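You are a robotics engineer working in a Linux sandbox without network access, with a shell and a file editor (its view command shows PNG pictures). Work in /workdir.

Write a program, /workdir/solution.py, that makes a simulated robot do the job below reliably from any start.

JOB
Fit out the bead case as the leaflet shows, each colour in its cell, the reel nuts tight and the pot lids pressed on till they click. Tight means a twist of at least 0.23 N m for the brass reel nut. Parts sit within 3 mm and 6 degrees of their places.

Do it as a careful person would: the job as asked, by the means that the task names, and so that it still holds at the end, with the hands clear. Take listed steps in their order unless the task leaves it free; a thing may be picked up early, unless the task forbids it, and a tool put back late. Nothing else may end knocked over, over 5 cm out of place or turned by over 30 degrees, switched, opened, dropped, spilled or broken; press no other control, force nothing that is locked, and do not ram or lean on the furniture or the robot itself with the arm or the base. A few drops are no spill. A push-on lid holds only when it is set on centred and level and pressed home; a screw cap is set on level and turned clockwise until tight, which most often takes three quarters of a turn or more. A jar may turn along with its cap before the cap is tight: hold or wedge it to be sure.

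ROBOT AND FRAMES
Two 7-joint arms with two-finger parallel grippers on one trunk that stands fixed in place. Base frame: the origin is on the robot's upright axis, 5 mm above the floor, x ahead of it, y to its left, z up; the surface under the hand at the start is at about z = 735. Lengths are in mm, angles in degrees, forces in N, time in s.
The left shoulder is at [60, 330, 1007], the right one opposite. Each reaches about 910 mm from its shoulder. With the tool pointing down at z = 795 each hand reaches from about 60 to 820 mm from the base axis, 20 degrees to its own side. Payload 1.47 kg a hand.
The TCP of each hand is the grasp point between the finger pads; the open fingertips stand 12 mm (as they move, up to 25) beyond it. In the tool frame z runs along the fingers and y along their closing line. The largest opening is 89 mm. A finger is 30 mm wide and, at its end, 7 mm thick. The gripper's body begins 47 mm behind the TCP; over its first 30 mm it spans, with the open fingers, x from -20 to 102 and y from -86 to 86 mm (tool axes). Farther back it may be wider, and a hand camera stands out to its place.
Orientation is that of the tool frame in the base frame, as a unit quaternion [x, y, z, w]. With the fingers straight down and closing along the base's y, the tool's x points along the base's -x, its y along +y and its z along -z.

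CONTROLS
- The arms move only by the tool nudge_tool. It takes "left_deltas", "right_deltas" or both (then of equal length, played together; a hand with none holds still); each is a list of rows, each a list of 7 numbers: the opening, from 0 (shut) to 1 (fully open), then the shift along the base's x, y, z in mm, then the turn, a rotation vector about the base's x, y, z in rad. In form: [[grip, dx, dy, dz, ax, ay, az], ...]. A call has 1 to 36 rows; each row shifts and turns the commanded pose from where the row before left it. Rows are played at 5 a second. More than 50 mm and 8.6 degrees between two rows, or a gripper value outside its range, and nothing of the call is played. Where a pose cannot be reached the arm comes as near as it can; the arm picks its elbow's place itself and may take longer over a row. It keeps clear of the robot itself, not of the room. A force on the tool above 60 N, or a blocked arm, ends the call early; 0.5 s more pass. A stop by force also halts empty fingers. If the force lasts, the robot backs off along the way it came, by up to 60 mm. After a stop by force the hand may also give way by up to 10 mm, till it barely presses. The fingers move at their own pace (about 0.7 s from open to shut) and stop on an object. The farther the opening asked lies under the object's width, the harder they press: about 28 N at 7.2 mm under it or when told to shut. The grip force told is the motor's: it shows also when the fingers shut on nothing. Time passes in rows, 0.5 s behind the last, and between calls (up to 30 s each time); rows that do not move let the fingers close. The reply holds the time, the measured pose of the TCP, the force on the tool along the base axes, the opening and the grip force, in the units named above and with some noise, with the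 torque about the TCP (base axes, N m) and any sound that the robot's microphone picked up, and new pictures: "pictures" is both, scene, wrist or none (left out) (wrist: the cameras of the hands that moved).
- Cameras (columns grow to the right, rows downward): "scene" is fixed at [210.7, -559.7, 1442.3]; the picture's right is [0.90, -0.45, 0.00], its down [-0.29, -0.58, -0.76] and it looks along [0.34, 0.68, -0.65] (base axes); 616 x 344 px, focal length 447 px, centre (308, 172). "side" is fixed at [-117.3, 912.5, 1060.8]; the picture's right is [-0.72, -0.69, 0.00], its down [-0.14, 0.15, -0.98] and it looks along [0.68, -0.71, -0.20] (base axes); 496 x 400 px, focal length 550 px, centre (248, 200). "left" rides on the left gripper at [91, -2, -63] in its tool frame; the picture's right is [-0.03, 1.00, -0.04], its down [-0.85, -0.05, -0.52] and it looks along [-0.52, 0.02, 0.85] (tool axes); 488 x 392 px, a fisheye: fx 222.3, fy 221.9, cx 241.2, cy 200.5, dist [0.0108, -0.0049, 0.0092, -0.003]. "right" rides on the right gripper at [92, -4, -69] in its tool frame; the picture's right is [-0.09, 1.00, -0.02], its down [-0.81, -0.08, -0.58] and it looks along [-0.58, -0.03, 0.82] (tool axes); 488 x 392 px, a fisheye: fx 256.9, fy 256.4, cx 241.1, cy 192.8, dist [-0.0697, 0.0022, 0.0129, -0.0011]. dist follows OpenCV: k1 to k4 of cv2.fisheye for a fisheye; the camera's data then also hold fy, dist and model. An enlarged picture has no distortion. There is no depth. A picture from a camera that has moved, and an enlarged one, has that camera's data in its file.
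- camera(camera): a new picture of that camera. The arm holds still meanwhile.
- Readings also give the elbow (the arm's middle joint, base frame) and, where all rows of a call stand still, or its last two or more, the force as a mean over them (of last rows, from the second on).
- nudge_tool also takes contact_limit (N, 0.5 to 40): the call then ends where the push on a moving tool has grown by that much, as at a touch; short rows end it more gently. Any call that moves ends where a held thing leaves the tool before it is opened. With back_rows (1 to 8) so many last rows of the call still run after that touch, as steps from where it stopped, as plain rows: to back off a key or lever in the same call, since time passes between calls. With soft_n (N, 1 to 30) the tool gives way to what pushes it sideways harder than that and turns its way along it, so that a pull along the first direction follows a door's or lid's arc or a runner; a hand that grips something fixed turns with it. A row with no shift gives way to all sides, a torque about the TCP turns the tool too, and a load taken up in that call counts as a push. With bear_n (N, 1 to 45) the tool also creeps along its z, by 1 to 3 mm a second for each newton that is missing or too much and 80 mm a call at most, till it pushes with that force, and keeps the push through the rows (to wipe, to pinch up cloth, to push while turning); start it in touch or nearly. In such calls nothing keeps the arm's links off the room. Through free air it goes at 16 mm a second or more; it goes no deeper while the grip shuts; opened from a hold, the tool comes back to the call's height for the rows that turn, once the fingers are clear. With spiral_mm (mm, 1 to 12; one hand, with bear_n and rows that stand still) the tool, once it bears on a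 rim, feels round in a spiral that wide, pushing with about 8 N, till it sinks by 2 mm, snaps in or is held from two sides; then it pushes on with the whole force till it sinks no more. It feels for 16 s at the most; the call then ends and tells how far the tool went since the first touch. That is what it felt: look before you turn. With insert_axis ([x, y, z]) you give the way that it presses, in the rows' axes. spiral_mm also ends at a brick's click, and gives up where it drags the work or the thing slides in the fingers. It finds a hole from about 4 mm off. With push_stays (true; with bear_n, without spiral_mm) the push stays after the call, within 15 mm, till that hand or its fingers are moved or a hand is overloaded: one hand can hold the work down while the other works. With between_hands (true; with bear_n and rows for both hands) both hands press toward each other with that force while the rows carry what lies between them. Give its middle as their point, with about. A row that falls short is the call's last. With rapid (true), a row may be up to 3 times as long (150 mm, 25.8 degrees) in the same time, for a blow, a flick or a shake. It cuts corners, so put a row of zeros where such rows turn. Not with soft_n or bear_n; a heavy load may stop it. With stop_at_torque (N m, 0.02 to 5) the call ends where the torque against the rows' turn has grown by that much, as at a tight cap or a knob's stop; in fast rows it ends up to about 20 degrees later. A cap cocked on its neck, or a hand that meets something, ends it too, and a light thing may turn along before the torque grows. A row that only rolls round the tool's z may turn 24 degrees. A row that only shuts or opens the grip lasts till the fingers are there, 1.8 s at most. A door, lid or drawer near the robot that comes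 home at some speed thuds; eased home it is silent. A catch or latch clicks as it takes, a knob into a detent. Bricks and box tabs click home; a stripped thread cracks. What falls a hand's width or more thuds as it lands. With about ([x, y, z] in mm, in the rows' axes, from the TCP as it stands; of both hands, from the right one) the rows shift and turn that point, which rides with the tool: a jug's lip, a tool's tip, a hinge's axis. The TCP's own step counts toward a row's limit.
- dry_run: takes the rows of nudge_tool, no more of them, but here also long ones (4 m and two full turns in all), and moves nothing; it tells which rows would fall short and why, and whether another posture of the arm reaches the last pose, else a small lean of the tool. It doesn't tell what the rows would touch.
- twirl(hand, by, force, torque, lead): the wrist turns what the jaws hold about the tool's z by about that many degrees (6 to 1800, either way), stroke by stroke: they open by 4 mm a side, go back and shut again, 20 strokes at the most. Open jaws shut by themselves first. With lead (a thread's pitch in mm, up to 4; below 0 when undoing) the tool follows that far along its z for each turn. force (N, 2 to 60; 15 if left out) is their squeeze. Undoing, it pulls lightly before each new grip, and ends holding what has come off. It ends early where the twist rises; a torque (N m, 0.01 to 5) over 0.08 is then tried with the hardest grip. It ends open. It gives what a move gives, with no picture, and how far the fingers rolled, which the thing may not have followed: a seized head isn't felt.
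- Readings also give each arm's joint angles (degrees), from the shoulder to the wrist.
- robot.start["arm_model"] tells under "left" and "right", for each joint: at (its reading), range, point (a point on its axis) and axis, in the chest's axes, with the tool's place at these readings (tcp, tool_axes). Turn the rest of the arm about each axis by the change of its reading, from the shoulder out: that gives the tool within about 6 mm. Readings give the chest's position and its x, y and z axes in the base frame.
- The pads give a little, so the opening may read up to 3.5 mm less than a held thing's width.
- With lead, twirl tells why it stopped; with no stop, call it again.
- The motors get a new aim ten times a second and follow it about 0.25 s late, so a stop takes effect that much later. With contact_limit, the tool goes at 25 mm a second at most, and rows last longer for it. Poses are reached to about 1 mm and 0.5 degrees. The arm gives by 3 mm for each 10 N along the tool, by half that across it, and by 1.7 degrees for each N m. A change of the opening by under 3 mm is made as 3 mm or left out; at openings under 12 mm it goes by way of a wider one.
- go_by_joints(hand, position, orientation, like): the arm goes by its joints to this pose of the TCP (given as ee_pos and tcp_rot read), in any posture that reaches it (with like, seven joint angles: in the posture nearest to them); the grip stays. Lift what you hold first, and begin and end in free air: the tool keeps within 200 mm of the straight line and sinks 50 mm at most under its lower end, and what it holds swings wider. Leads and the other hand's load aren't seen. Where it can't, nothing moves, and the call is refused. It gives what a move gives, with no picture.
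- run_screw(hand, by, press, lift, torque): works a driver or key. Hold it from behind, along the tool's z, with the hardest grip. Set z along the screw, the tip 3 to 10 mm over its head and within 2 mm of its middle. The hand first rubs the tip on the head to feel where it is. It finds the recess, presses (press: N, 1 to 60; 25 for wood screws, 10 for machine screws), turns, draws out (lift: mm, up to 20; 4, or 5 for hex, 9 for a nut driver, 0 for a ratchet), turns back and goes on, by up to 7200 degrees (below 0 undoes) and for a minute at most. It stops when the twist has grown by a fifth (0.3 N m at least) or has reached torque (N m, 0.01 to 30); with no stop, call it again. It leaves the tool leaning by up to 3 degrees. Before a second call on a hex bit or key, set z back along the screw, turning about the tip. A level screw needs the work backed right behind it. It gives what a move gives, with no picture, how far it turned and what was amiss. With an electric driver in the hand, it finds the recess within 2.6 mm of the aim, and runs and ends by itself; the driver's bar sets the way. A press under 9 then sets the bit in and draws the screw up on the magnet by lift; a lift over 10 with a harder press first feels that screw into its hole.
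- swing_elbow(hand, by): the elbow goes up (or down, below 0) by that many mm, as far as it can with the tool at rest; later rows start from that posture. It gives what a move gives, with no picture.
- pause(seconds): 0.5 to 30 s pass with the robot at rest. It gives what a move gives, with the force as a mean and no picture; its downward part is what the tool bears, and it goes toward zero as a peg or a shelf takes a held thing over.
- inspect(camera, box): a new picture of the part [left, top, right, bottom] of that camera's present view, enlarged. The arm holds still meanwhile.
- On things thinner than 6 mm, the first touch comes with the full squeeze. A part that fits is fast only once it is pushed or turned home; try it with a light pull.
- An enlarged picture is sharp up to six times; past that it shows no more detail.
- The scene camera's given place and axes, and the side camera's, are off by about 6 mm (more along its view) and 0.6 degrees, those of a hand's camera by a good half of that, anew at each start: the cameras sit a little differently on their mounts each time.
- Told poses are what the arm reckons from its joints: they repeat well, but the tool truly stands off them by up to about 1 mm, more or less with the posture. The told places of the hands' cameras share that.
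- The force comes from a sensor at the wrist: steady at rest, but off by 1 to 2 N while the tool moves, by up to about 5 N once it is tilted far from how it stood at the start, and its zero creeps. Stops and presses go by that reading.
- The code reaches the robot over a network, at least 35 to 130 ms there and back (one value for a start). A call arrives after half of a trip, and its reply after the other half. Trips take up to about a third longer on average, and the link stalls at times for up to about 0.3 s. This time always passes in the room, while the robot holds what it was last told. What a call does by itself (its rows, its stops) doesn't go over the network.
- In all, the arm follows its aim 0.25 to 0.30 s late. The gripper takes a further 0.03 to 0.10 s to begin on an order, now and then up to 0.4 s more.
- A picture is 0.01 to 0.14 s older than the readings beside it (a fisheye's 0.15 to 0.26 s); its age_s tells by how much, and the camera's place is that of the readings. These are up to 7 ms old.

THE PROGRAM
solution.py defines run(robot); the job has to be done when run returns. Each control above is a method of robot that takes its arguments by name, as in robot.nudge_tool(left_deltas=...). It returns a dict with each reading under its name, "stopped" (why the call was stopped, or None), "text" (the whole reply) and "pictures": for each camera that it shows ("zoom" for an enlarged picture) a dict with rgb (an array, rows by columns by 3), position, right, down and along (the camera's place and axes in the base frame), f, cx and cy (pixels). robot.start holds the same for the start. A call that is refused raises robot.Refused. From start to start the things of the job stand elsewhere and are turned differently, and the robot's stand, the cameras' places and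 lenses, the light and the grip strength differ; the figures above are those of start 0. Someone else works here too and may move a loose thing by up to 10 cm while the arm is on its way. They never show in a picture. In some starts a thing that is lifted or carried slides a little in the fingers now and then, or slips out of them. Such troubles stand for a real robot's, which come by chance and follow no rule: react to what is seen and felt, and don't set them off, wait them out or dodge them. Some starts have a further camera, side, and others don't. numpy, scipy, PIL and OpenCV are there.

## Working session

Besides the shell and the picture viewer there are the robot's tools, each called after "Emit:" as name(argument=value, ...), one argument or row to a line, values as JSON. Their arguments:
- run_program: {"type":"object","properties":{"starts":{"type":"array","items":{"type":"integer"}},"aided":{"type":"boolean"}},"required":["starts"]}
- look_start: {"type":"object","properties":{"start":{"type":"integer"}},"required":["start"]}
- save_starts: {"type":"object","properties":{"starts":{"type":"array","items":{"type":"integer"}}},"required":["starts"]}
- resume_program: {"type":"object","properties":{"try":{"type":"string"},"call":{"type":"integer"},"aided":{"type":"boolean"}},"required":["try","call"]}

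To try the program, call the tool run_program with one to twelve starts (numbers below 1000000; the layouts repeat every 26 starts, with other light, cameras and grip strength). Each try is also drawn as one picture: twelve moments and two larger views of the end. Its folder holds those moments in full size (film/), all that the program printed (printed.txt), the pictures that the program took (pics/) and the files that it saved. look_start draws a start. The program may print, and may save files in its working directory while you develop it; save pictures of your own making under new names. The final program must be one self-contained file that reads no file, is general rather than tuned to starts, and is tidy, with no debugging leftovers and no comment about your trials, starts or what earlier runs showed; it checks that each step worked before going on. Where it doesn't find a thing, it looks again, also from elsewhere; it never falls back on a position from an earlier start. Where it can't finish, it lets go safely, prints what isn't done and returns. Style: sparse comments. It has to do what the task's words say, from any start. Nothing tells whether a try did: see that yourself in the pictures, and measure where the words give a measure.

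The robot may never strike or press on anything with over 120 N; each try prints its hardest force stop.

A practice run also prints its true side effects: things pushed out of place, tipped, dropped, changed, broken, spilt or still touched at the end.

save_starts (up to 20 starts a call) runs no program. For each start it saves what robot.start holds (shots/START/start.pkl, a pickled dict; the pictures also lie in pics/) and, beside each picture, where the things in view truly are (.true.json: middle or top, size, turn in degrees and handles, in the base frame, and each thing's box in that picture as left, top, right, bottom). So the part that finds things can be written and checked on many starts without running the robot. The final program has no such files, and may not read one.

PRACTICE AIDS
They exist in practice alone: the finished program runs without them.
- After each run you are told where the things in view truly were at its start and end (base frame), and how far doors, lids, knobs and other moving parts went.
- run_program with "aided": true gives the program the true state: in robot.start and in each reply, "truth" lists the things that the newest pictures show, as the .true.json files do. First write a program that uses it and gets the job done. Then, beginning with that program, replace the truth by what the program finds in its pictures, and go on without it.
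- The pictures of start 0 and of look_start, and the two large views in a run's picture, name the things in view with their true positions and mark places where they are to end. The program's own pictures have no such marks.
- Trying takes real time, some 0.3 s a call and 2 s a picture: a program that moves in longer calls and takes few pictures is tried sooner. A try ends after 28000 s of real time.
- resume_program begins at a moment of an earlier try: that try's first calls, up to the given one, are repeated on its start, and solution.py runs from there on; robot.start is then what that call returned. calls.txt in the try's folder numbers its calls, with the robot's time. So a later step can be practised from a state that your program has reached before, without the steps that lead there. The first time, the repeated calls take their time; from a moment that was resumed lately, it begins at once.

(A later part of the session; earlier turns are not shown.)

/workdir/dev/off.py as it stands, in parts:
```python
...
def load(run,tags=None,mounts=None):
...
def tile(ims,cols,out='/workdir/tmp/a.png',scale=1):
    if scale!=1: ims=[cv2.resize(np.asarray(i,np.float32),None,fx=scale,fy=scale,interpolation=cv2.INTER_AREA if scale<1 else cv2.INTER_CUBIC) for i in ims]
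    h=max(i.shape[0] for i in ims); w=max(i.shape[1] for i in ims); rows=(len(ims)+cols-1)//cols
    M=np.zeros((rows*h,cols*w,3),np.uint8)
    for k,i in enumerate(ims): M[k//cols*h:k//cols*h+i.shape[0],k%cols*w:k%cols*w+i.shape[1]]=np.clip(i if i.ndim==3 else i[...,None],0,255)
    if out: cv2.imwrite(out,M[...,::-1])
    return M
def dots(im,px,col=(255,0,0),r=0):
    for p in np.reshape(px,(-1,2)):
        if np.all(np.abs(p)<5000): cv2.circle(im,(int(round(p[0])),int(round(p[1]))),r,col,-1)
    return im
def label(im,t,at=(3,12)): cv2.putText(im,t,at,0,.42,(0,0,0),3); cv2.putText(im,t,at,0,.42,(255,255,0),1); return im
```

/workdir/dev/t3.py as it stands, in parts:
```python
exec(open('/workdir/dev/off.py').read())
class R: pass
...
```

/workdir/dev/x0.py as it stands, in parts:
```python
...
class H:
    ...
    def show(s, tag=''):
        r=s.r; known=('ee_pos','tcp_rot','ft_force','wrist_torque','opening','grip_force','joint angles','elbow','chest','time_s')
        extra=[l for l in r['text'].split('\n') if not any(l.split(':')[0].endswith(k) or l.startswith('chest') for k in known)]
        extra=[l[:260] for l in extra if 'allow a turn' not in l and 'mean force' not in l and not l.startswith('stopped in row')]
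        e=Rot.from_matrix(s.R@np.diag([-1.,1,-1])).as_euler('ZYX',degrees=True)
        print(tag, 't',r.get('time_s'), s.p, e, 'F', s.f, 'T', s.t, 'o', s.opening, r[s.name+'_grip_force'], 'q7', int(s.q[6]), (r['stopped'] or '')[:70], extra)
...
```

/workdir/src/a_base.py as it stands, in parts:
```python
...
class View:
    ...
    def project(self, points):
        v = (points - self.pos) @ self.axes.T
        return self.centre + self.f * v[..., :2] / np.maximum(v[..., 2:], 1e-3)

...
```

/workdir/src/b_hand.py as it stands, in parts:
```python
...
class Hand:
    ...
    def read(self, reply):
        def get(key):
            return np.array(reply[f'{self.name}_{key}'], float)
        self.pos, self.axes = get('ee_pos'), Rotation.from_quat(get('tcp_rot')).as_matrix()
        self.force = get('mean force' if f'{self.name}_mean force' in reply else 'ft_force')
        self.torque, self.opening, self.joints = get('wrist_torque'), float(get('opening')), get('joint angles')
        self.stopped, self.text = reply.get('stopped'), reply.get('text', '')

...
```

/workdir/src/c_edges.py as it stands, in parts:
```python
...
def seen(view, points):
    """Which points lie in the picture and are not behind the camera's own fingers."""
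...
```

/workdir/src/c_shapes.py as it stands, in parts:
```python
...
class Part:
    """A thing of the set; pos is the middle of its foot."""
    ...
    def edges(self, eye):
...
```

Emit:
run_program(
  starts=[26,28,37],
  aided=true,
)

```text
start 26: the program ran to its end; ended at 1213 s after 752 calls; force stops 0; side effects: none; picture: runs/022_start26/film.png
truly, at the start (base frame, mm): oak bead case middle [513.0, 104.0, 762.0], turned 93.0 degrees; long divider middle [662.0, 92.0, 755.0], turned -56.0 degrees; short divider middle [644.0, -83.0, 755.0], turned -160.0 degrees; short divider middle [658.0, -121.0, 755.0], turned -160.0 degrees; short divider middle [672.0, -160.0, 755.0], turned -160.0 degrees; orange bead pot middle [438.0, 343.0, 762.0], turned -26.0 degrees; green bead pot middle [520.0, -80.0, 762.0], turned 6.0 degrees; yellow bead pot middle [409.0, 526.0, 762.0], turned 175.0 degrees; blue bead pot middle [537.0, 514.0, 762.0], turned -178.0 degrees; purple bead pot middle [706.0, 487.0, 762.0], turned -169.0 degrees; red bead pot middle [655.0, 261.0, 762.0], turned -27.0 degrees; pink cord reel middle [438.0, -78.0, 752.0], turned 13.0 degrees; teal cord reel middle [585.0, 356.0, 752.0], turned -131.0 degrees; white pot lid middle [652.0, 389.0, 741.0], turned 96.0 degrees; white pot lid middle [338.0, 338.0, 741.0], turned -37.0 degrees; white pot lid middle [516.0, 432.0, 741.0], turned 85.0 degrees
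truly, at the end (base frame, mm): oak bead case middle [510.0, 106.0, 762.0], turned 94.0 degrees; long divider middle [510.0, 105.0, 757.0], turned -86.0 degrees; short divider middle [506.0, 162.0, 757.0], turned -176.0 degrees; short divider middle [510.0, 106.0, 757.0], turned -176.0 degrees; short divider middle [514.0, 49.0, 757.0], turned -176.0 degrees; orange bead pot middle [488.0, 19.0, 769.0], turned -94.0 degrees; green bead pot middle [483.0, 75.0, 769.0], turned -5.0 degrees; yellow bead pot middle [478.0, 132.0, 769.0], turned 105.0 degrees; blue bead pot middle [544.0, 23.0, 769.0], turned 127.0 degrees; purple bead pot middle [540.0, 79.0, 769.0], turned -136.0 degrees; red bead pot middle [536.0, 135.0, 769.0], turned 66.0 degrees; pink cord reel middle [533.0, 191.0, 759.0], turned 60.0 degrees; teal cord reel middle [476.0, 189.0, 759.0], turned -153.0 degrees; white pot lid middle [570.0, 419.0, 741.0], turned 50.0 degrees; white pot lid middle [478.0, 132.0, 793.0], turned -76.0 degrees; white pot lid middle [536.0, 135.0, 793.0], turned 29.0 degrees
90 long divider the long divider does not go in
132 short divider 1 the short divider does not go in
490 pot in back cell 1 the pot is not where it was
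743 lid in front cell 2 the lid has shifted in the fingers
left 2 t 1213.3

start 28: the program ran to its end; ended at 899 s after 516 calls; force stops 0; side effects: case lid4 is still touched; picture: runs/022_start28/film.png
truly, at the start (base frame, mm): oak bead case middle [508.0, 30.0, 775.0], turned -81.0 degrees; long divider middle [635.0, 82.0, 767.0], turned -79.0 degrees; short divider middle [649.0, -141.0, 767.0], turned -163.0 degrees; short divider middle [662.0, -183.0, 767.0], turned -163.0 degrees; short divider middle [674.0, -224.0, 767.0], turned -163.0 degrees; orange bead pot middle [528.0, 272.0, 774.0], turned -51.0 degrees; purple bead pot middle [300.0, 424.0, 774.0], turned 121.0 degrees; yellow bead pot middle [435.0, 323.0, 774.0], turned -56.0 degrees; red bead pot middle [727.0, 68.0, 774.0], turned 100.0 degrees; blue bead pot middle [607.0, 337.0, 774.0], turned -2.0 degrees; green bead pot middle [371.0, 72.0, 774.0], turned 50.0 degrees; pink cord reel middle [737.0, -79.0, 764.0], turned -53.0 degrees; teal cord reel middle [416.0, 241.0, 764.0], turned -50.0 degrees; white pot lid middle [726.0, 351.0, 752.0], turned 77.0 degrees; white pot lid middle [337.0, 241.0, 752.0], turned -99.0 degrees; white pot lid middle [430.0, 422.0, 752.0], turned 121.0 degrees
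truly, at the end (base frame, mm): oak bead case middle [532.0, 38.0, 775.0], turned -97.0 degrees; long divider middle [531.0, 38.0, 769.0], turned -97.0 degrees; short divider middle [538.0, 98.0, 769.0], turned 173.0 degrees; short divider middle [531.0, 38.0, 769.0], turned 173.0 degrees; short divider middle [525.0, -22.0, 769.0], turned 173.0 degrees; orange bead pot middle [572.0, 124.0, 782.0], turned -103.0 degrees; purple bead pot middle [565.0, 64.0, 782.0], turned 39.0 degrees; yellow bead pot middle [557.0, 6.0, 782.0], turned -108.0 degrees; red bead pot middle [513.0, 131.0, 782.0], turned 93.0 degrees; blue bead pot middle [506.0, 72.0, 782.0], turned -55.0 degrees; green bead pot middle [498.0, 11.0, 782.0], turned 43.0 degrees; pink cord reel middle [492.0, -48.0, 771.0], turned -88.0 degrees; teal cord reel middle [552.0, -55.0, 771.0], turned -90.0 degrees; white pot lid middle [726.0, 351.0, 752.0], turned 77.0 degrees; white pot lid middle [337.0, 241.0, 752.0], turned -99.0 degrees; white pot lid middle [430.0, 422.0, 752.0], turned 121.0 degrees
90 long divider the long divider does not go in
186 reel in back cell 4 the reel does not go in
226 reel in front cell 4 the reel does not go in
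251 reel in front cell 4 the reel does not sit in its place
514 lid in back cell 3 the lid has shifted in the fingers

          ~~~~~~~~~~~^^^
  File "solution.py", line 1234, in recover
    self.set_down(hand, hand)
    ~~~~~~~~~~~~~^^^^^^^^^^^^
  File "solution.py", line 1077, in set_down
    self.see_load(hand, view)
    ~~~~~~~~~~~~~^^^^^^^^^^^^
  File "solution.py", line 1053, in see_load
    raise Trouble(f'the {part.kind} has shifted in the fingers')
<run_path>.Trouble: the lid has shifted in the fingers

start 37: the program ran to its end; ended at 250 s after 128 calls; force stops 0; side effects: none; picture: runs/022_start37/film.png
truly, at the start (base frame, mm): oak bead case middle [527.0, 81.0, 776.0], turned -99.0 degrees; long divider middle [683.0, 107.0, 769.0], turned -69.0 degrees; short divider middle [690.0, -71.0, 769.0], turned -173.0 degrees; short divider middle [695.0, -111.0, 769.0], turned -173.0 degrees; short divider middle [700.0, -151.0, 769.0], turned -173.0 degrees; green bead pot middle [625.0, 365.0, 776.0], turned -155.0 degrees; red bead pot middle [521.0, 329.0, 776.0], turned -162.0 degrees; yellow bead pot middle [724.0, -224.0, 776.0], turned -18.0 degrees; orange bead pot middle [477.0, 405.0, 776.0], turned 5.0 degrees; blue bead pot middle [661.0, 310.0, 776.0], turned -72.0 degrees; purple bead pot middle [502.0, -179.0, 776.0], turned 88.0 degrees; teal cord reel middle [342.0, 426.0, 766.0], turned -99.0 degrees; pink cord reel middle [402.0, 264.0, 766.0], turned -154.0 degrees; white pot lid middle [680.0, 499.0, 755.0], turned -14.0 degrees; white pot lid middle [393.0, 30.0, 755.0], turned -179.0 degrees; white pot lid middle [414.0, 361.0, 755.0], turned -108.0 degrees
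truly, at the end (base frame, mm): oak bead case middle [527.0, 81.0, 776.0], turned -99.0 degrees; long divider middle [527.0, 81.0, 771.0], turned -99.0 degrees; short divider middle [530.0, -492.0, 764.0], turned 140.0 degrees; short divider middle [681.0, -85.0, 765.0], turned -163.0 degrees; short divider middle [699.0, -150.0, 769.0], turned -173.0 degrees; green bead pot middle [625.0, 365.0, 776.0], turned -155.0 degrees; red bead pot middle [521.0, 329.0, 776.0], turned -162.0 degrees; yellow bead pot middle [724.0, -224.0, 776.0], turned -18.0 degrees; orange bead pot middle [477.0, 405.0, 776.0], turned 5.0 degrees; blue bead pot middle [661.0, 310.0, 776.0], turned -72.0 degrees; purple bead pot middle [502.0, -179.0, 776.0], turned 88.0 degrees; teal cord reel middle [342.0, 426.0, 766.0], turned -99.0 degrees; pink cord reel middle [402.0, 264.0, 766.0], turned -154.0 degrees; white pot lid middle [680.0, 499.0, 755.0], turned -14.0 degrees; white pot lid middle [393.0, 30.0, 755.0], turned -179.0 degrees; white pot lid middle [414.0, 361.0, 755.0], turned -108.0 degrees
110 short divider 1 the short divider does not go in
126 short divider 1 the right hand was stopped on its way
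~~~~~~^^^^^^^^^^^^
  File "solution.py", line 1077, in set_down
    self.see_load(hand, view)
    ~~~~~~~~~~~~~^^^^^^^^^^^^
  File "solution.py", line 1049, in see_load
    self.check_load(hand)
    ~~~~~~~~~~~~~~~^^^^^^
  File "solution.py", line 1045, in check_load
    raise Lost(f'the {part.kind} has slipped out of the fingers')
<run_path>.Lost: the short divider has slipped out of the fingers
```

```bash
cd /workdir; cat > tmp/tr.sh <<'E'
#!/bin/bash
# tr.sh run from to
awk -v a=$2 -v b=$3 '/^  #/{n=substr($1,2)+0} n>=a&&n<=b' /workdir/runs/$1/trace.txt | sed -E 's/ +/ /g; s/\[ /[/g; s/ \]/]/g; s/\.( |\])/\1/g; s/<do_step//; s/<put_in//; s/-0( |\])/0\1/g' | cut -c1-${4:-200}
E
chmod +x tmp/tr.sh; tmp/tr.sh 022_start26 66 92; tmp/tr.sh 022_start26 120 133
```

```text
 #66 t108 L go<travel<feel_level [379.9 249 774.1] [-15.2 0.2] F [-0.1 0 0] T 0.0 o 0.0 q [-14 29 2 -3]
 #67 t113 L feel<feel_level<get_bearings [380.1 248.7 759.8] [-15.2 0.2] F [0 -0.2 0.1] T 0.01 o 0.0 q [-14 28 -1 0] stopped in row 20 (left hand): the force on the tool changed by as much as was aske
 #68 t114 L feel_level<get_bearings [379.8 248.8 799.5] [-15.2 0.2] F [-0.4 -0.1 -0.2] T 0.0 o 0.0 q [-12 28 8 -6]
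 #69 t118 L go<park<travel [329.4 561 1029.9] [40.2 0] F [0.1 0 -0.1] T 0.0 o 0.0 q [-37 -2 -1 0]
 #70 t119 L park<park<travel [330.2 560 1030.2] [40.2 0] F [0.1 0 0.1] T 0.01 o 0.0 q [-37 -2 -1 1]
 #71 t123 R go<travel<feel_level [389.7 -460 774.4] [-14.9 0.2] F [-0.1 -0.2 0.4] T 0.01 o 0.0 q [-27 5 0 -6]
 #72 t127 R feel<feel_level<get_bearings [389.9 -460 760.1] [-14.9 0.2] F [0 -0.2 0.4] T 0.01 o 0.0 q [-27 5 -1 -5] stopped in row 20 (right hand): the force on the tool changed by as much as was aske
 #73 t128 R feel_level<get_bearings [389.1 -459.7 799.9] [-14.9 0.3] F [0 0 -0.2] T 0.01 o 0.0 q [-27 5 0 -7]
case [512.79 104.26 734.95] 93.26234060945295 0.9972049904031361 [array([-3.21, -4.44, 2.94, -0.03, 0.08, -0.23]), array([1.02, 0.04, -1.46, 0.3 , 0.21, 0.03])]
[('reel', array([585., 356., 735])), ('reel', array([438., -77., 735])), ('nut', array([399., -285., 735])), ('nut', array([318., 188., 735])), ('pot', array([409., 527., 735])), ('pot', array([437., 
STEP long divider 73
 #74 t151 R go<park<travel [329.6 -560 1029] [-40.2 -0.1] F [0 0.2 0.1] T 0.0 o 0.0 q [-35 -3 -1 1]
 #75 t152 R park<park<travel [329.4 -559.9 1030.4] [-40.2 -0.1] F [0.2 0.4 0.2] T 0.0 o 0.0 q [-38 -1 0 0]
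 #76 t156 L go<travel<pick [647.1 114.2 889.6] [-55.9 -0.2] F [0.1 0 -0.1] T 0.01 o 26.7 q [3 23 -15 -27]
 fit pick long divider [77] share 0.70 d [-0.52 -0.36 0.01] [0 0 0.09] at [662.38 92.86 739.68] ERR [0.38 0.86 -0.32]
 #78 t159 L go<pick [647.5 114.3 799.4] [-56.5 -0.2] F [-0.2 0.1 -0.2] T 0.01 o 16.7 q [2 23 -19 -25]
 fit pick long divider [79] share 0.71 d [-0.06 -0.03 0.33] [0 0 0.03] at [662.44 92.82 740.01] ERR [0.44 0.82 0.01]
 fit pick long divider [77, 79] share 0.78 d [0 -0.02 0.36] [0 0 0.04] at [662.4 92.87 740.05] ERR [0.4 0.87 0.05]
 #80 t160 L go<pick [647.5 114.3 797.7] [-55.9 -0.3] F [-0.1 0 -0.1] T 0.0 o 16.7 q [2 22 -19 -24]
 #81 t162 L feel<pick [647.5 114.7 780.1] [-55.9 -0.3] F [-0.1 0.1 0.1] T 0.01 o 16.7 q [3 22 -20 -24]
 #82 t163 L rest<jaws<pick [647.7 114.5 780.3] [-55.9 0.3] F [-0.3 -0.1 0] T 0.01 o 4.0 q [2 22 -19 -24]
 #83 t165 L pick [647.5 114.5 825.8] [-55.9 0.3] F [0.2 0 -0.3] T 0.01 o 4.0 q [2 23 -18 -25]
 #84 t168 L go<travel<line_up [510.7 130.6 899.6] [-86.7 0.4] F [0.1 0.1 0.1] T 0.01 o 4.0 q [-9 34 -6 -57]
 fit see_load<line_up long divider [85] share 0.73 d [0 0.24 0] [0 0 0.26] at [512.62 104.44 859.4] ERR [0.61 0.47 -0.6]
 fit find_case<line_up case [85] share 0.81 d [-0.24 -0.65 -0.14] [0 0 0.1] at [513.45 104.06 734.81] ERR [0.45 0.06 -0.19]
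 #86 t171 L go<line_up [511.5 129.6 819.4] [-87.1 0.3] F [0 0.3 -0.2] T 0.01 o 4.0 q [-6 31 -14 -53]
 fit see_load<line_up long divider [87] share 0.76 d [0 0.15 0] [0 0 -0.14] at [513.21 103.49 779.16] ERR [1.26 0.49 0.16]
 fit line_up case [87] share 0.97 d [-0.42 -0.03 -0.54] [0 0 0] at [513.5 103.64 734.26] ERR [0.5 -0.36 -0.74]
 fit find_case<line_up case [85, 87] share 0.85 d [-0.34 -0.01 -0.44] [0 0 0] at [513.47 103.71 734.37] ERR [0.47 -0.29 -0.63]
 #88 t173 L go<line_up [511.6 129.6 814.5] [-87.1 0.3] F [0.1 0.1 -0.1] T 0.0 o 4.0 q [-6 30 -14 -52]
 #89 t174 L feel [511.9 129.7 809.6] [-87.1 0.3] F [0.1 0.1 0.1] T 0.01 o 4.0 q [-5 30 -15 -52] stopped in row 5 (left hand): the force on the tool changed by as much as was asked; the commanded pose 
 #90 t176 L put_in [511.5 129.6 844.6] [-86.6 0.3] F [-0.1 0.1 -0.2] T 0.0 o 4.0 q [-7 32 -11 -54]
TROUBLE the long divider does not go in
 #91 t181 L go<travel<set_down [393.4 269.2 885.2] [0.2 0.5] F [0.2 0.1 0.1] T 0.01 o 4.0 q [-18 29 13 0]
 fit see_load<set_down long divider [92] share 0.62 d [0 0.11 0] [0 0 0.35] at [419.66 270.04 845.03] ERR [-0.38 0.99 0.03]
 #120 t233 R go<pick [646.1 -169.7 799.1] [20.4 -0.1] F [-0.1 0.1 0.2] T 0.0 o 16.7 q [-3 23 -18 6]
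 fit pick short divider [121] share 0.92 d [0.09 0.02 0.13] [0 0 0.11] at [672.17 -159.61 739.88] ERR [0.17 0.39 -0.12]
 fit pick short divider [119, 121] share 0.93 d [0.06 0 0.12] [0 0 0.01] at [672.15 -159.64 739.86] ERR [0.15 0.36 -0.14]
 #122 t234 R go<pick [646 -169.5 797] [20.4 -0.1] F [-0.2 0.1 0.3] T 0.0 o 16.7 q [-3 23 -18 6]
 #123 t236 R feel<pick [646 -170 779.6] [20.4 -0.1] F [-0.2 0.2 0.3] T 0.0 o 16.7 q [-2 22 -19 6]
 #124 t237 R rest<jaws<pick [646.3 -169.8 779.7] [20.4 -0.1] F [-0.1 0.1 0.4] T 0.01 o 4.0 q [-2 22 -19 6]
 #125 t239 R pick [645.7 -169.8 824.7] [20.4 -0.2] F [-0.1 0.2 0] T 0.0 o 4.0 q [-3 23 -17 5]
 #126 t243 R go<travel<line_up [489.1 45.4 898.3] [3.4 0.2] F [-0.1 0.3 0.2] T 0.0 o 4.0 q [15 30 -14 47]
 fit see_load<line_up short divider [127] share 0.72 d [1.6 0.46 0] [0 0 0.37] at [518.62 47.47 858.63] ERR [2.53 0.53 -0.37]
 fit find_case<line_up case [127] share 0.93 d [0.03 0.98 0.35] [0 0 -0.13] at [512.2 104.14 734.8] ERR [-0.8 0.14 -0.2]
 #128 t246 R go<line_up [486.4 45.8 818.8] [3 0.1] F [-0.2 0.3 0.2] T 0.0 o 4.0 q [17 27 -18 50]
 fit see_load<line_up short divider [129] share 0.90 d [0.09 -0.21 0] [0 0 -0.14] at [515.96 47.43 779.08] ERR [2.9 0.49 0.08]
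 fit line_up case [129] share 0.97 d [-0.18 -0.39 -0.35] [0 0 0.02] at [512.6 103.98 734.46] ERR [-0.4 -0.02 -0.54]
 fit find_case<line_up case [127, 129] share 0.79 d [-0.1 -0.07 -0.21] [0 0 0.02] at [512.28 104.04 734.59] ERR [-0.72 0.04 -0.41]
 #130 t247 R go<line_up [486.2 45.7 814.3] [3 -0.2] F [-0.1 0.3 0.2] T 0.0 o 4.0 q [17 27 -18 50]
 #131 t248 R feel [487.4 46.1 809.7] [3 -0.2] F [0.7 0 0.5] T 0.01 o 4.0 q [17 26 -18 50] stopped in row 5 (right hand): the force on the tool changed by as much as was asked; the commanded pose now l
 #132 t250 R put_in [486 45.6 844.9] [3 -0.2] F [-0.2 0.3 0.1] T -0.01 o 4.0 q [16 28 -16 49]
TROUBLE the short divider does not go in
 #133 t256 R go<travel<set_down [405.2 -480.9 884.7] [-40.5 0.2] F [-0.2 0.4 0.3] T -0.01 o 4.0 q [-19 -3 -1 17]
 fit see_load<set_down short divider [134] share 0.90 d [0.27 0.11 0] [0 0 -0.14] at [428.12 -500.15 845.02] ERR [2.09 -1.06 0.02]
```

```bash
cd /workdir; sed -i 's/s\/<do_step\/\/;/s\/stopped in row ([0-9]+) .{0,14}: the force on the tool changed.*\/TOUCH\\1\/; s\/<do_step\/\/;/' tmp/tr.sh; for r in 26 28 37; do echo == $r; tmp/tr.sh 022_start$r 80 260 | grep -B1 -E "^ #[0-9]+ t[0-9]+ . feel \[" | grep -v '^--' | cut -c1-120; done; tmp/tr.sh 022_start37 110 128 150
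```

```text
== 26
 #88 t173 L go<line_up [511.6 129.6 814.5] [-87.1 0.3] F [0.1 0.1 -0.1] T 0.0 o 4.0 q [-6 30 -14 -52]
 #89 t174 L feel [511.9 129.7 809.6] [-87.1 0.3] F [0.1 0.1 0.1] T 0.01 o 4.0 q [-5 30 -15 -52] TOUCH5
 #110 t210 L go<line_up [511 129.7 815] [-86.9 -0.2] F [0 0 0] T 0.01 o 4.0 q [-4 29 -14 -52]
 #111 t214 L feel [511.5 129.5 782.7] [-86.9 -0.2] F [-0.1 -0.2 0.1] T 0.01 o 4.0 q [-3 27 -17 -50]
 #130 t247 R go<line_up [486.2 45.7 814.3] [3 -0.2] F [-0.1 0.3 0.2] T 0.0 o 4.0 q [17 27 -18 50]
 #131 t248 R feel [487.4 46.1 809.7] [3 -0.2] F [0.7 0 0.5] T 0.01 o 4.0 q [17 26 -18 50] TOUCH5
 #152 t285 R go<line_up [488.1 45.6 815.7] [3.1 -0.3] F [0 0.2 0.2] T 0.01 o 4.0 q [18 25 -17 49]
 #153 t289 R feel [487.6 46 783.4] [3.1 -0.3] F [0 0.2 0] T 0.0 o 4.0 q [19 24 -19 50]
 #170 t316 R go<line_up [483.6 102.5 815.8] [3.1 0] F [-0.4 0.1 0.2] T 0.01 o 4.0 q [24 26 -20 55]
 #171 t320 R feel [483.6 102.6 783.4] [3.1 0.1] F [-0.1 0 0.1] T 0.0 o 4.0 q [25 25 -21 55]
 #188 t347 R go<line_up [480.8 158.4 815.3] [2.7 0] F [-0.3 0 0.1] T 0.0 o 4.0 q [29 28 -24 59]
 #189 t351 R feel [481.2 158.7 783.3] [2.7 0] F [-0.3 0.5 0.2] T 0.03 o 4.0 q [29 27 -25 60]
 #208 t383 L go<line_up [480 186.7 838.5] [-11.7 0.4] F [0.3 0.1 0] T 0.01 o 42.8 q [-5 24 -4 10]
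 #209 t386 L feel [480.2 186.5 817.3] [-11.7 0.5] F [0.3 0 0] T 0.01 o 42.8 q [-4 23 -7 12] TOUCH13
 #226 t410 L go<line_up [536.4 190.3 838.6] [-11.8 0] F [0.2 0 -0.2] T 0.01 o 43.7 q [-3 20 -7 10]
 #227 t415 L feel [536.8 189.8 799.1] [-11.9 0] F [0 0 0] T 0.0 o 43.7 q [-5 21 -11 12]
== 28
 #88 t175 L go<line_up [503.6 55 829.8] [-80.6 -0.1] F [-0.1 -0.3 -0.1] T 0.02 o 4.1 q [4 29 -15 -38]
 #89 t176 L feel [504 54.7 824] [-80.6 -0.2] F [-0.5 -0.2 -0.4] T 0.01 o 4.1 q [4 28 -15 -37] TOUCH6
 #110 t213 L go<line_up [504.1 55.7 829.7] [-80.8 0] F [-0.3 -0.1 -0.3] T 0.02 o 4.1 q [5 27 -14 -39]
 #111 t217 L feel [504.4 55.5 795.7] [-80.8 0] F [-0.3 -0.2 -0.3] T 0.02 o 4.1 q [7 25 -16 -37]
 #130 t251 R go<line_up [470.2 84.5 829.7] [8.8 0] F [0.2 0.3 0.3] T 0.0 o 4.1 q [21 28 -19 48]
 #131 t255 R feel [470.4 85 795.2] [8.8 0] F [0 0.3 0.2] T 0.01 o 4.1 q [22 26 -21 50]
 #148 t282 R go<line_up [479.1 25.1 830.5] [8.9 -0.1] F [0.1 0.5 0.1] T 0.0 o 4.1 q [10 33 -19 44]
 #149 t286 R feel [479 25.3 795.4] [8.9 -0.1] F [0.5 0.8 0] T 0.03 o 4.1 q [12 30 -22 46]
 #166 t313 R go<line_up [488.2 -34.4 829.4] [8.8 -0.1] F [0.2 0.3 0.1] T 0.0 o 4.1 q [0 37 -20 39]
 #167 t318 R feel [488.6 -34.3 795.5] [8.8 -0.1] F [0.2 0.7 0.2] T 0.0 o 4.1 q [1 34 -23 41]
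 #184 t344 R go<line_up [551.5 -54.7 854.3] [24 0] F [0.1 0.2 0] T 0.0 o 46.3 q [-1 36 -21 19]
 #185 t346 R feel [551.2 -54.4 849] [24 0] F [0 0.3 1.1] T -0.01 o 46.3 q [-1 35 -21 19] TOUCH6
 #206 t380 R go<line_up [550.2 -55 854.5] [23.7 -0.3] F [0 0.4 -0.1] T 0.0 o 46.3 q [0 35 -20 19]
 #207 t385 R feel [550.7 -54.9 812.6] [23.7 -0.3] F [0.3 0.6 -0.2] T -0.01 o 46.3 q [0 34 -24 21]
 #224 t409 R go<line_up [491.7 -65.5 854.6] [99 10.3] F [0.4 0 0] T 0.0 o 46.1 q [-29 60 -17 -58]
 #225 t411 R feel [492.2 -65.4 848.5] [99 10.3] F [-0.1 -0.1 0.4] T -0.01 o 46.1 q [-28 59 -18 -57] TOUCH6
 #246 t447 R go<line_up [492.5 -64.2 855.1] [39.2 0] F [0.6 0.2 -0.2] T -0.01 o 46.1 q [-23 60 -30 13]
 #247 t450 R feel [492.6 -65 832.4] [39.2 0] F [-0.1 0.5 1.1] T 0.01 o 46.1 q [-22 58 -34 15] TOUCH14
== 37
 #88 t176 L go<line_up [529.8 108.7 828.5] [-98.6 0.2] F [-0.3 0 0.1] T 0.01 o 4.1 q [-4 31 -16 -62]
 #89 t180 L feel [530.4 108.5 796.1] [-98.8 -0.2] F [-0.3 -0.2 0] T 0.01 o 4.1 q [-2 29 -19 -59]
 #108 t214 R go<line_up [505.7 141.4 832.4] [-8.8 0] F [0 -0.2 -0.1] T 0.0 o 4.1 q [27 27 -21 67]
 #109 t215 R feel [505.7 141.5 825.1] [-8.8 0] F [0.1 -0.1 0.1] T 0.01 o 4.1 q [28 26 -22 67] TOUCH6
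 #110 t217 R put_in [505.9 141.2 860.9] [-8.8 0] F [0.1 0.1 0.1] T -0.01 o 4.1 q [28 27 -20 66]
TROUBLE the short divider does not go in
 #111 t223 R go<travel<set_down [508.6 -472.4 902] [-39.9 0.2] F [0.1 0 0.3] T 0.0 o 4.1 q [-18 1 0 22]
 fit see_load<set_down short divider [112] share 0.84 d [0.75 0.32 0] [0 0 -0.18] at [530.93 -490.88 860.97] ERR [-0.03 1.23 0.97]
 #113 t225 R go<set_down<recover [508.3 -472.8 851.8] [-39.9 -0.3] F [-0.2 -0.1 0.1] T 0.02 o 4.1 q [-18 1 0 22]
 #114 t228 R feel<set_down<recover [507.6 -472.8 794.2] [-39.9 -0.3] F [0.3 -0.3 0.2] T 0.0 o 4.1 q [-22 4 -2 23]
 #115 t229 R feel<set_down<recover [507.8 -472.7 791.5] [-39.9 -0.1] F [0.3 -0.2 1] T 0.02 o 4.1 q [-22 4 -2 23]
 #116 t230 R rest<jaws<let_go [507.5 -472.6 790.3] [-39.9 -0.1] F [-0.1 -0.1 0.1] T 0.01 o 12.7 q [-22 4 -2 23]
 #117 t232 R let_go<set_down<recover [508.1 -471.6 826] [-39.9 -0.1] F [0.1 -0.3 -0.2] T 0.0 o 12.7 q [-22 4 -1 23]
STEP short divider 1 117
 #118 t237 R go<travel<pick [666.2 -114.8 904.5] [6.7 -0.2] F [-0.2 0.1 0.2] T 0.01 o 26.7 q [7 18 -12 19]
 fit pick short divider [119] share 0.81 d [-0.07 1.1 0.01] [0 0 0] at [693.16 -109.47 754.64] ERR [-1.84 0.53 -0.36]
 #120 t239 R go<pick [665.1 -113.1 814.3] [6.8 0.1] F [-0.2 0.3 0.1] T 0.01 o 16.7 q [5 19 -15 21]
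 fit pick short divider [121] share 0.88 d [0.03 -0.09 0.94] [0 0 0.06] at [693.2 -109.55 755.58] ERR [-1.8 0.45 0.58]
 fit pick short divider [119, 121] share 0.92 d [0.03 -0.03 0.89] [0 0 0.03] at [693.2 -109.5 755.53] ERR [-1.8 0.5 0.53]
 #122 t240 R go<pick [665.3 -113.1 812.6] [6.8 0.1] F [0.2 0.1 0.1] T 0.0 o 16.7 q [5 19 -15 21]
 #123 t242 R feel<pick [665.7 -113.3 795.1] [6.8 0.1] F [-0.1 -0.3 0.1] T 0.0 o 16.7 q [6 18 -16 22]
 #124 t243 R rest<jaws<pick [665.7 -113.3 795.3] [6.8 0.1] F [-0.1 -0.3 0.5] T 0.0 o 4.1 q [6 18 -16 22]
 #125 t245 R pick [665.4 -112.8 839.8] [6.8 0.1] F [-0.1 -0.3 -0.3] T 0.0 o 4.1 q [5 19 -15 21]
 #126 t246 R go<travel<line_up [665.9 -113.1 922.4] [6.8 0.2] F [0 -0.2 0.1] T 0.0 o 0.0 q [6 20 -13 19] stopped in row 5 (right hand): the held thing
TROUBLE the right hand was stopped on its way
 #127 t250 R go<travel<set_down [532 -399.8 900.2] [0 0] F [-0.1 0.1 0.1] T 0.0 o 0.0 q [-19 11 -1 -7]
Traceback (most recent call last):
 File "solution.py", line 1317, in main
 try: job.do_step([]); job.steps.pop(0)
 ~~~~~~~~~~~^^^^
 File "solution.py", line 1227, in do_step
 return self.put_in(hand, step)
 ~~~~~~~~~~~^^^^^^^^^^^^
 File "solution.py", line 1134, in put_in
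 home, axes = self.line_up(hand, step)
 ~~~~~~~~~~~~^^^^^^^^^^^^
 File "solution.py", line 1108, in line_up
 self.travel(hand, pos + above + 80 * UP, axes)
 ~~~~~~~~~~~^^^^^^^^^^^^^^^^^^^^^^^^^^^^^^^^^^^
 File "solution.py", line 946, in travel
 hand.go(*hand.within_reach(pos, axes), via=via)
 ~~~~~~~^^^^^^^^^^^^^^^^^^^^^^^^^^^^^^^^^^^^^^^^
 File "solution.py", line 207, in go
 raise Trouble(f'the {self.name} hand was stopped on its way')
<run_path>.Trouble: the right hand was stopped on its way

During handling of the above exception, another exception occurred:

Traceback (most recent call last):
 File "solution.py", line 1305, in run
 main(job)
 ~~~~^^^^^
 File "solution.py", line 1322, in main
 else: job.recover(e)
 ~~~~~~~~~~~^^^
 File "solution.py", line 1234, in recover
 self.set_down(hand, hand)
 ~~~~~~~~~~~~~^^^^^^^^^^^^
 File "solution.py", line 1077, in set_down
 self.see_load(hand, view)
 ~~~~~~~~~~~~~^^^^^^^^^^^^
 File "solution.py", line 1049, in see_load
 self.check_load(hand)
 ~~~~~~~~~~~~~~~^^^^^^
 File "solution.py", line 1045, in check_load
 raise Lost(f'the {part.kind} has slipped out of the fingers')
<run_path>.Lost: the short divider has slipped out of the fingers
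```

```bash
cd /workdir; cat > dev/show.py <<'E'
exec(open('/workdir/dev/off.py').read())
# show.py scale cols run:n[,n..] ...   draws the last fit of each kind that used the view
ims=[]
for a in sys.argv[3:]:
    run,ns=a.split(':'); D,V=load(run); V={v.n:v for v in V}
    for n in ns.split(','):
        raw=n.endswith('r'); n=int(n.rstrip('r')); v=V[n]; im=v.rgb.copy(); F={f['kind']:f for f in D['fits'] if f['views'][-1:]==[n]}; t=''
        for f in F.values():
            t+=f" {f['kind'][:4]} {f['share']:.2f}"
            if raw: continue
            P=Part(f['kind'],f['pos'],0,f['colour']); ax=f['axes']*D['scale']; E=P.edges(np.linalg.solve(ax,v.pos-P.pos)); X=P.pos+E[:,:3]@ax.T
            dots(im,v.project(X)[seen(v,X)],(255,0,255) if f['kind']=='case' else (0,255,255),1)
        ims.append(label(im,f'{run[-2:]} #{n} {v.tag}{t}'))
tile(ims,int(sys.argv[2]),scale=float(sys.argv[1]))
E
python dev/show.py .7 4 022_start26:743 022_start28:514,511,508 ; grep -h "held thing" runs/022_start37/calls.txt runs/022_start37/trace.txt | cut -c1-400; ls runs/022_start37/film; tmp/tr.sh 022_start26 733 744 150; tmp/tr.sh 022_start28 503 515 150
```

```text
  #126 t246 R go<travel<line_up [ 665.9 -113.1  922.4] [6.8 0.2] F [ 0.  -0.2  0.1] T 0.0 o 0.0 q [  6  20 -13  19] stopped in row 5 (right hand): the held thing left the tool; the commanded pose is now the measured one
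00_0s.png
01_12s.png
02_29s.png
03_40s.png
04_64s.png
05_77s.png
06_109s.png
07_129s.png
08_172s.png
09_192s.png
10_228s.png
11_250s.png
 #734 t1182 L go<travel<pick [650.8 389.1 869.3] [60 0.3] F [0 -0.7 0.5] T 0.0 o 70.1 q [-1 -5 2 52]
 fit pick lid [735] share 0.83 d [-0.09 -0.11 -0.01] [0 0 0] at [651.37 389.24 734.47] ERR [-0.63 0.24 -0.53]
 #736 t1185 L go<pick [651.1 389.8 774.6] [59.9 0.3] F [0 -0.9 0.3] T 0.0 o 58.0 q [-1 -4 3 51]
 fit pick lid [737] share 0.86 d [-0.32 -0.16 -0.2] [0 0 0] at [651.05 389.08 734.26] ERR [-0.95 0.08 -0.74]
 fit pick lid [735, 737] share 0.79 d [-0.11 0.06 0] [0 0 0] at [651.26 389.3 734.46] ERR [-0.74 0.3 -0.54]
 #738 t1186 L go<pick [651 389.7 772] [59.9 0.3] F [-0.1 -0.8 0.6] T 0.0 o 58.0 q [-1 -4 3 51]
 #739 t1187 L feel<pick [651 389.7 759.6] [59.9 0.3] F [0.3 -0.5 0.4] T 0.0 o 58.0 q [-1 -4 4 51]
 #740 t1188 L rest<jaws<pick [650.9 389.9 759.8] [60 0.3] F [0.1 -0.5 0.7] T 0.0 o 45.3 q [-1 -4 4 51]
 #741 t1190 L pick [650.5 389 804.8] [60 0.3] F [0 -0.6 0.4] T 0.0 o 45.3 q [-1 -5 3 52]
 #742 t1195 L go<travel<line_up [540.8 80 906.9] [-41 0.1] F [0.1 -0.4 0.5] T 0.01 o 45.3 q [12 17 -5 -9]
 fit see_load<line_up lid [743] share 0.33 d [0 0 0] [0 0 0] at [540.51 80.28 881.56] ERR [-0.49 0.27 -0.44]
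TROUBLE the lid has shifted in the fingers
 #744 t1199 L go<travel<set_down [571.2 421.1 869.1] [15.1 0.1] F [0.1 -0.6 0.2] T 0.01 o 45.3 q [-7 -2 0 4]
 fit see_load<set_down lid [745] share 0.43 d [-0.36 0.49 -0.02] [0 0 0] at [570.33 421.42 843.74] ERR [-0.66 0.42 -1.26]
 #503 t878 L go<park<travel [329.7 559.8 1030.6] [39.9 -0.1] F [-0.3 0.4 -1.2] T 0.03 o 69.6 q [-45 4 1 -2]
 #504 t878 L park<park<travel [329.8 560.2 1029.7] [39.9 -0.1] F [-0.1 0.4 -0.9] T 0.04 o 69.6 q [-40 0 0 0]
 #505 t882 R go<travel<pick [576.5 -269 881.7] [-0.2 -0.1] F [-0.2 0.5 0.5] T -0.01 o 69.6 q [-13 21 -7 11]
 fit pick lid [506] share 0.93 d [0.08 0.83 -0.01] [0 0 0] at [576.67 -266.97 746.47]
 #507 t885 R go<pick [576.4 -266.9 787.4] [0.3 0.1] F [-0.5 0.2 0.3] T 0.0 o 61.6 q [-12 20 -14 16]
 fit pick lid [508] share 0.89 d [-0.21 -0.03 -0.38] [0 0 0] at [576.46 -266.99 746.08]
 fit pick lid [506, 508] share 0.86 d [-0.18 -0.01 -0.34] [0 0 0] at [576.49 -266.97 746.12]
 #509 t886 R go<pick [576.8 -266.7 784] [0.3 0.1] F [-0.1 0.1 0.5] T 0.0 o 61.6 q [-12 20 -14 16]
 #510 t888 R feel<pick [576.7 -266.7 771.1] [-0.2 0.1] F [-0.6 0.1 0.5] T -0.01 o 61.6 q [-12 19 -15 17]
 #511 t889 R rest<jaws<pick [576.7 -266.7 771.1] [-0.2 0.1] F [-0.5 0.1 0.5] T -0.01 o 48.4 q [-12 19 -15 17]
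 #512 t891 R pick [576.1 -266.9 816.3] [-0.2 0.1] F [-0.5 0.5 0.5] T -0.01 o 48.4 q [-13 21 -11 15]
 #513 t895 R go<travel<line_up [558.2 3.7 921.8] [37.9 0.1] F [-0.6 0.9 0.5] T -0.02 o 48.4 q [7 34 -18 7]
 fit see_load<line_up lid [514] share 0.36 d [0 0 0] [0 0 0] at [558.04 3.56 896.82]
TROUBLE the lid has shifted in the fingers
 #515 t899 R go<travel<set_down [560.9 -489.8 881.1] [-15.1 0.1] F [-0.5 0.7 0.3] T 0.0 o 48.4 q [-30 13 -4 0]
 fit see_load<set_down lid [516] share 0.32 d [0 0 0] [0 0 0] at [560.69 -489.79 856.12]
Traceback (most recent call last):
 File "solution.py", line 1317, in main
 try: job.do_step([]); job.steps.pop(0)
 ~~~~~~~~~~~^^^^
 File "solution.py", line 1227, in do_step
 return self.put_in(hand, step)
 ~~~~~~~~~~~^^^^^^^^^^^^
 File "solution.py", line 1134, in put_in
 home, axes = self.line_up(hand, step)
 ~~~~~~~~~~~~^^^^^^^^^^^^
 File "solution.py", line 1110, in line_up
 self.see_load(hand, views[0])
 ~~~~~~~~~~~~~^^^^^^^^^^^^^^^^
 File "solution.py", line 1053, in see_load
 raise Trouble(f'the {part.kind} has shifted in the fingers')
<run_path>.Trouble: the lid has shifted in the fingers

During handling of the above exception, another exception occurred:

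Traceback (most recent call last):
 File "solution.py", line 1305, in run
 main(job)
 ~~~~^^^^^
 File "solution.py", line 1322, in main
 else: job.recover(e)
 ~~~~~~~~~~~^^^
 File "solution.py", line 1234, in recover
 self.set_down(hand, hand)
 ~~~~~~~~~~~~~^^^^^^^^^^^^
 File "solution.py", line 1077, in set_down
 self.see_load(hand, view)
 ~~~~~~~~~~~~~^^^^^^^^^^^^
 File "solution.py", line 1053, in see_load
 raise Trouble(f'the {part.kind} has shifted in the fingers')
<run_path>.Trouble: the lid has shifted in the fingers
Traceback (most recent call last):
  File "/workdir/dev/show.py", line 7, in <module>
    raw=n.endswith('r'); n=int(n.rstrip('r')); v=V[n]; im=v.rgb.copy(); F={f['kind']:f for f in D['fits'] if f['views'][-1:]==[n]}; t=''
                                                 ~^^^
KeyError: 511
```

```bash
cd /workdir; sed -i 's#/trace.txt | sed#/trace.txt | grep -E "^(  \\#|  fit|[A-Z]{4}|<run|[a-z])" | sed#' tmp/tr.sh; grep -E "fit" runs/022_start28/trace.txt | grep -vE " case " | awk '{print $2,$3,$4,$5}' | tr '\n' ';' | sed 's/<[a-z_]*//g; s/share//g' | cut -c1-2600
```

```text
pick long divider [77];pick long divider [79];pick long divider [77,;see_load long divider [85];see_load long divider [87];see_load long divider [92];pick long divider [99];pick long divider [101];pick long divider [99,;see_load long divider [107];see_load long divider [109];inspect_seat long divider [115];pick short divider [119];pick short divider [121];pick short divider [119,;see_load short divider [127];see_load short divider [129];inspect_seat short divider [135];pick short divider [137];pick short divider [139];pick short divider [137,;see_load short divider [145];see_load short divider [147];inspect_seat short divider [153];pick short divider [155];pick short divider [157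];pick short divider [155,;see_load short divider [163];see_load short divider [165];inspect_seat short divider [171];pick reel [173] ;pick reel [175] ;pick reel [173, 175];see_load reel [181] ;see_load reel [183] ;see_load reel [188] ;pick reel [195] ;pick reel [197] ;pick reel [195, 197];see_load reel [203] ;see_load reel [205] ;inspect_seat reel [211] ;pick reel [213] ;pick reel [215] ;pick reel [213, 215];see_load reel [221] ;see_load reel [223] ;see_load reel [228] ;pick reel [235] ;pick reel [237] ;pick reel [235, 237];see_load reel [243] ;see_load reel [245] ;inspect_seat reel [251] ;pick nut [253] ;pick nut [255] ;pick nut [253, 255];see_load nut [261] ;see_load nut [263] ;inspect_seat nut [325] ;pick nut [327] ;pick nut [329] ;pick nut [327, 329];see_load nut [335] ;see_load nut [337] ;inspect_seat nut [392] ;pick pot [396] ;pick pot [398] ;pick pot [396, 398];see_load pot [404] ;see_load pot [406] ;inspect_seat pot [412] ;pick pot [414] ;pick pot [416] ;pick pot [414, 416];see_load pot [422] ;see_load pot [424] ;inspect_seat pot [430] ;pick pot [432] ;pick pot [434] ;pick pot [432, 434];see_load pot [440] ;see_load pot [442] ;inspect_seat pot [448] ;pick pot [450] ;pick pot [452] ;pick pot [450, 452];see_load pot [458] ;see_load pot [460] ;inspect_seat pot [466] ;pick pot [468] ;pick pot [470] ;pick pot [468, 470];see_load pot [476] ;see_load pot [478] ;inspect_seat pot [484] ;pick pot [486] ;pick pot [488] ;pick pot [486, 488];see_load pot [494] ;see_load pot [496] ;inspect_seat pot [502] ;pick lid [506] ;pick lid [508] ;pick lid [506, 508];see_load lid [514] ;see_load lid [516] ;sed: -e expression #1, char 49: unknown option to 's'
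```

View /workdir/runs/022_start37/film/11_250s.png

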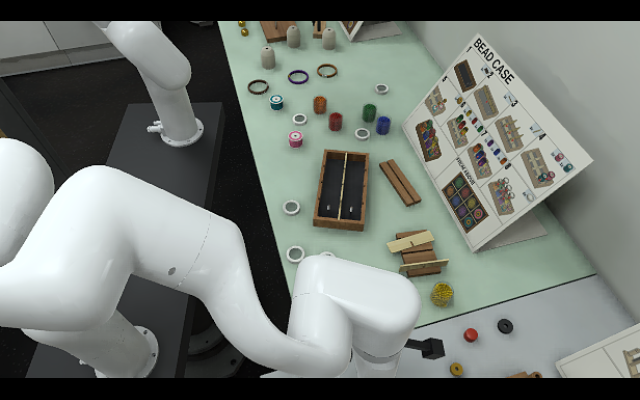

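```bash
cd /workdir; cat > tmp/tr.sh <<'E'
#!/bin/bash
awk -v a=$2 -v b=$3 '/^  #/{n=substr($1,2)+0} n>=a&&n<=b' /workdir/runs/$1/trace.txt | grep -E "^(  #|  fit|[A-Z]{4}|<run|[a-z]|[A-Za-z]*Error)" | sed -E 's/ +/ /g; s/\[ /[/g; s/ \]/]/g; s/\.( |\])/\1/g; s/stopped in row ([0-9]+) .{0,14}: the force on the tool changed.*/TOUCH\1/; s/<do_step//; s/<put_in//; s/-0( |\])/0\1/g; s/ q \[[^]]*\]//; s/; the commanded pose.*//' | cut -c1-${4:-200}
E
python dev/show.py .8 4 022_start26:743 022_start28:514,181,183,261,263,496,502
```

```text
(no output)
```

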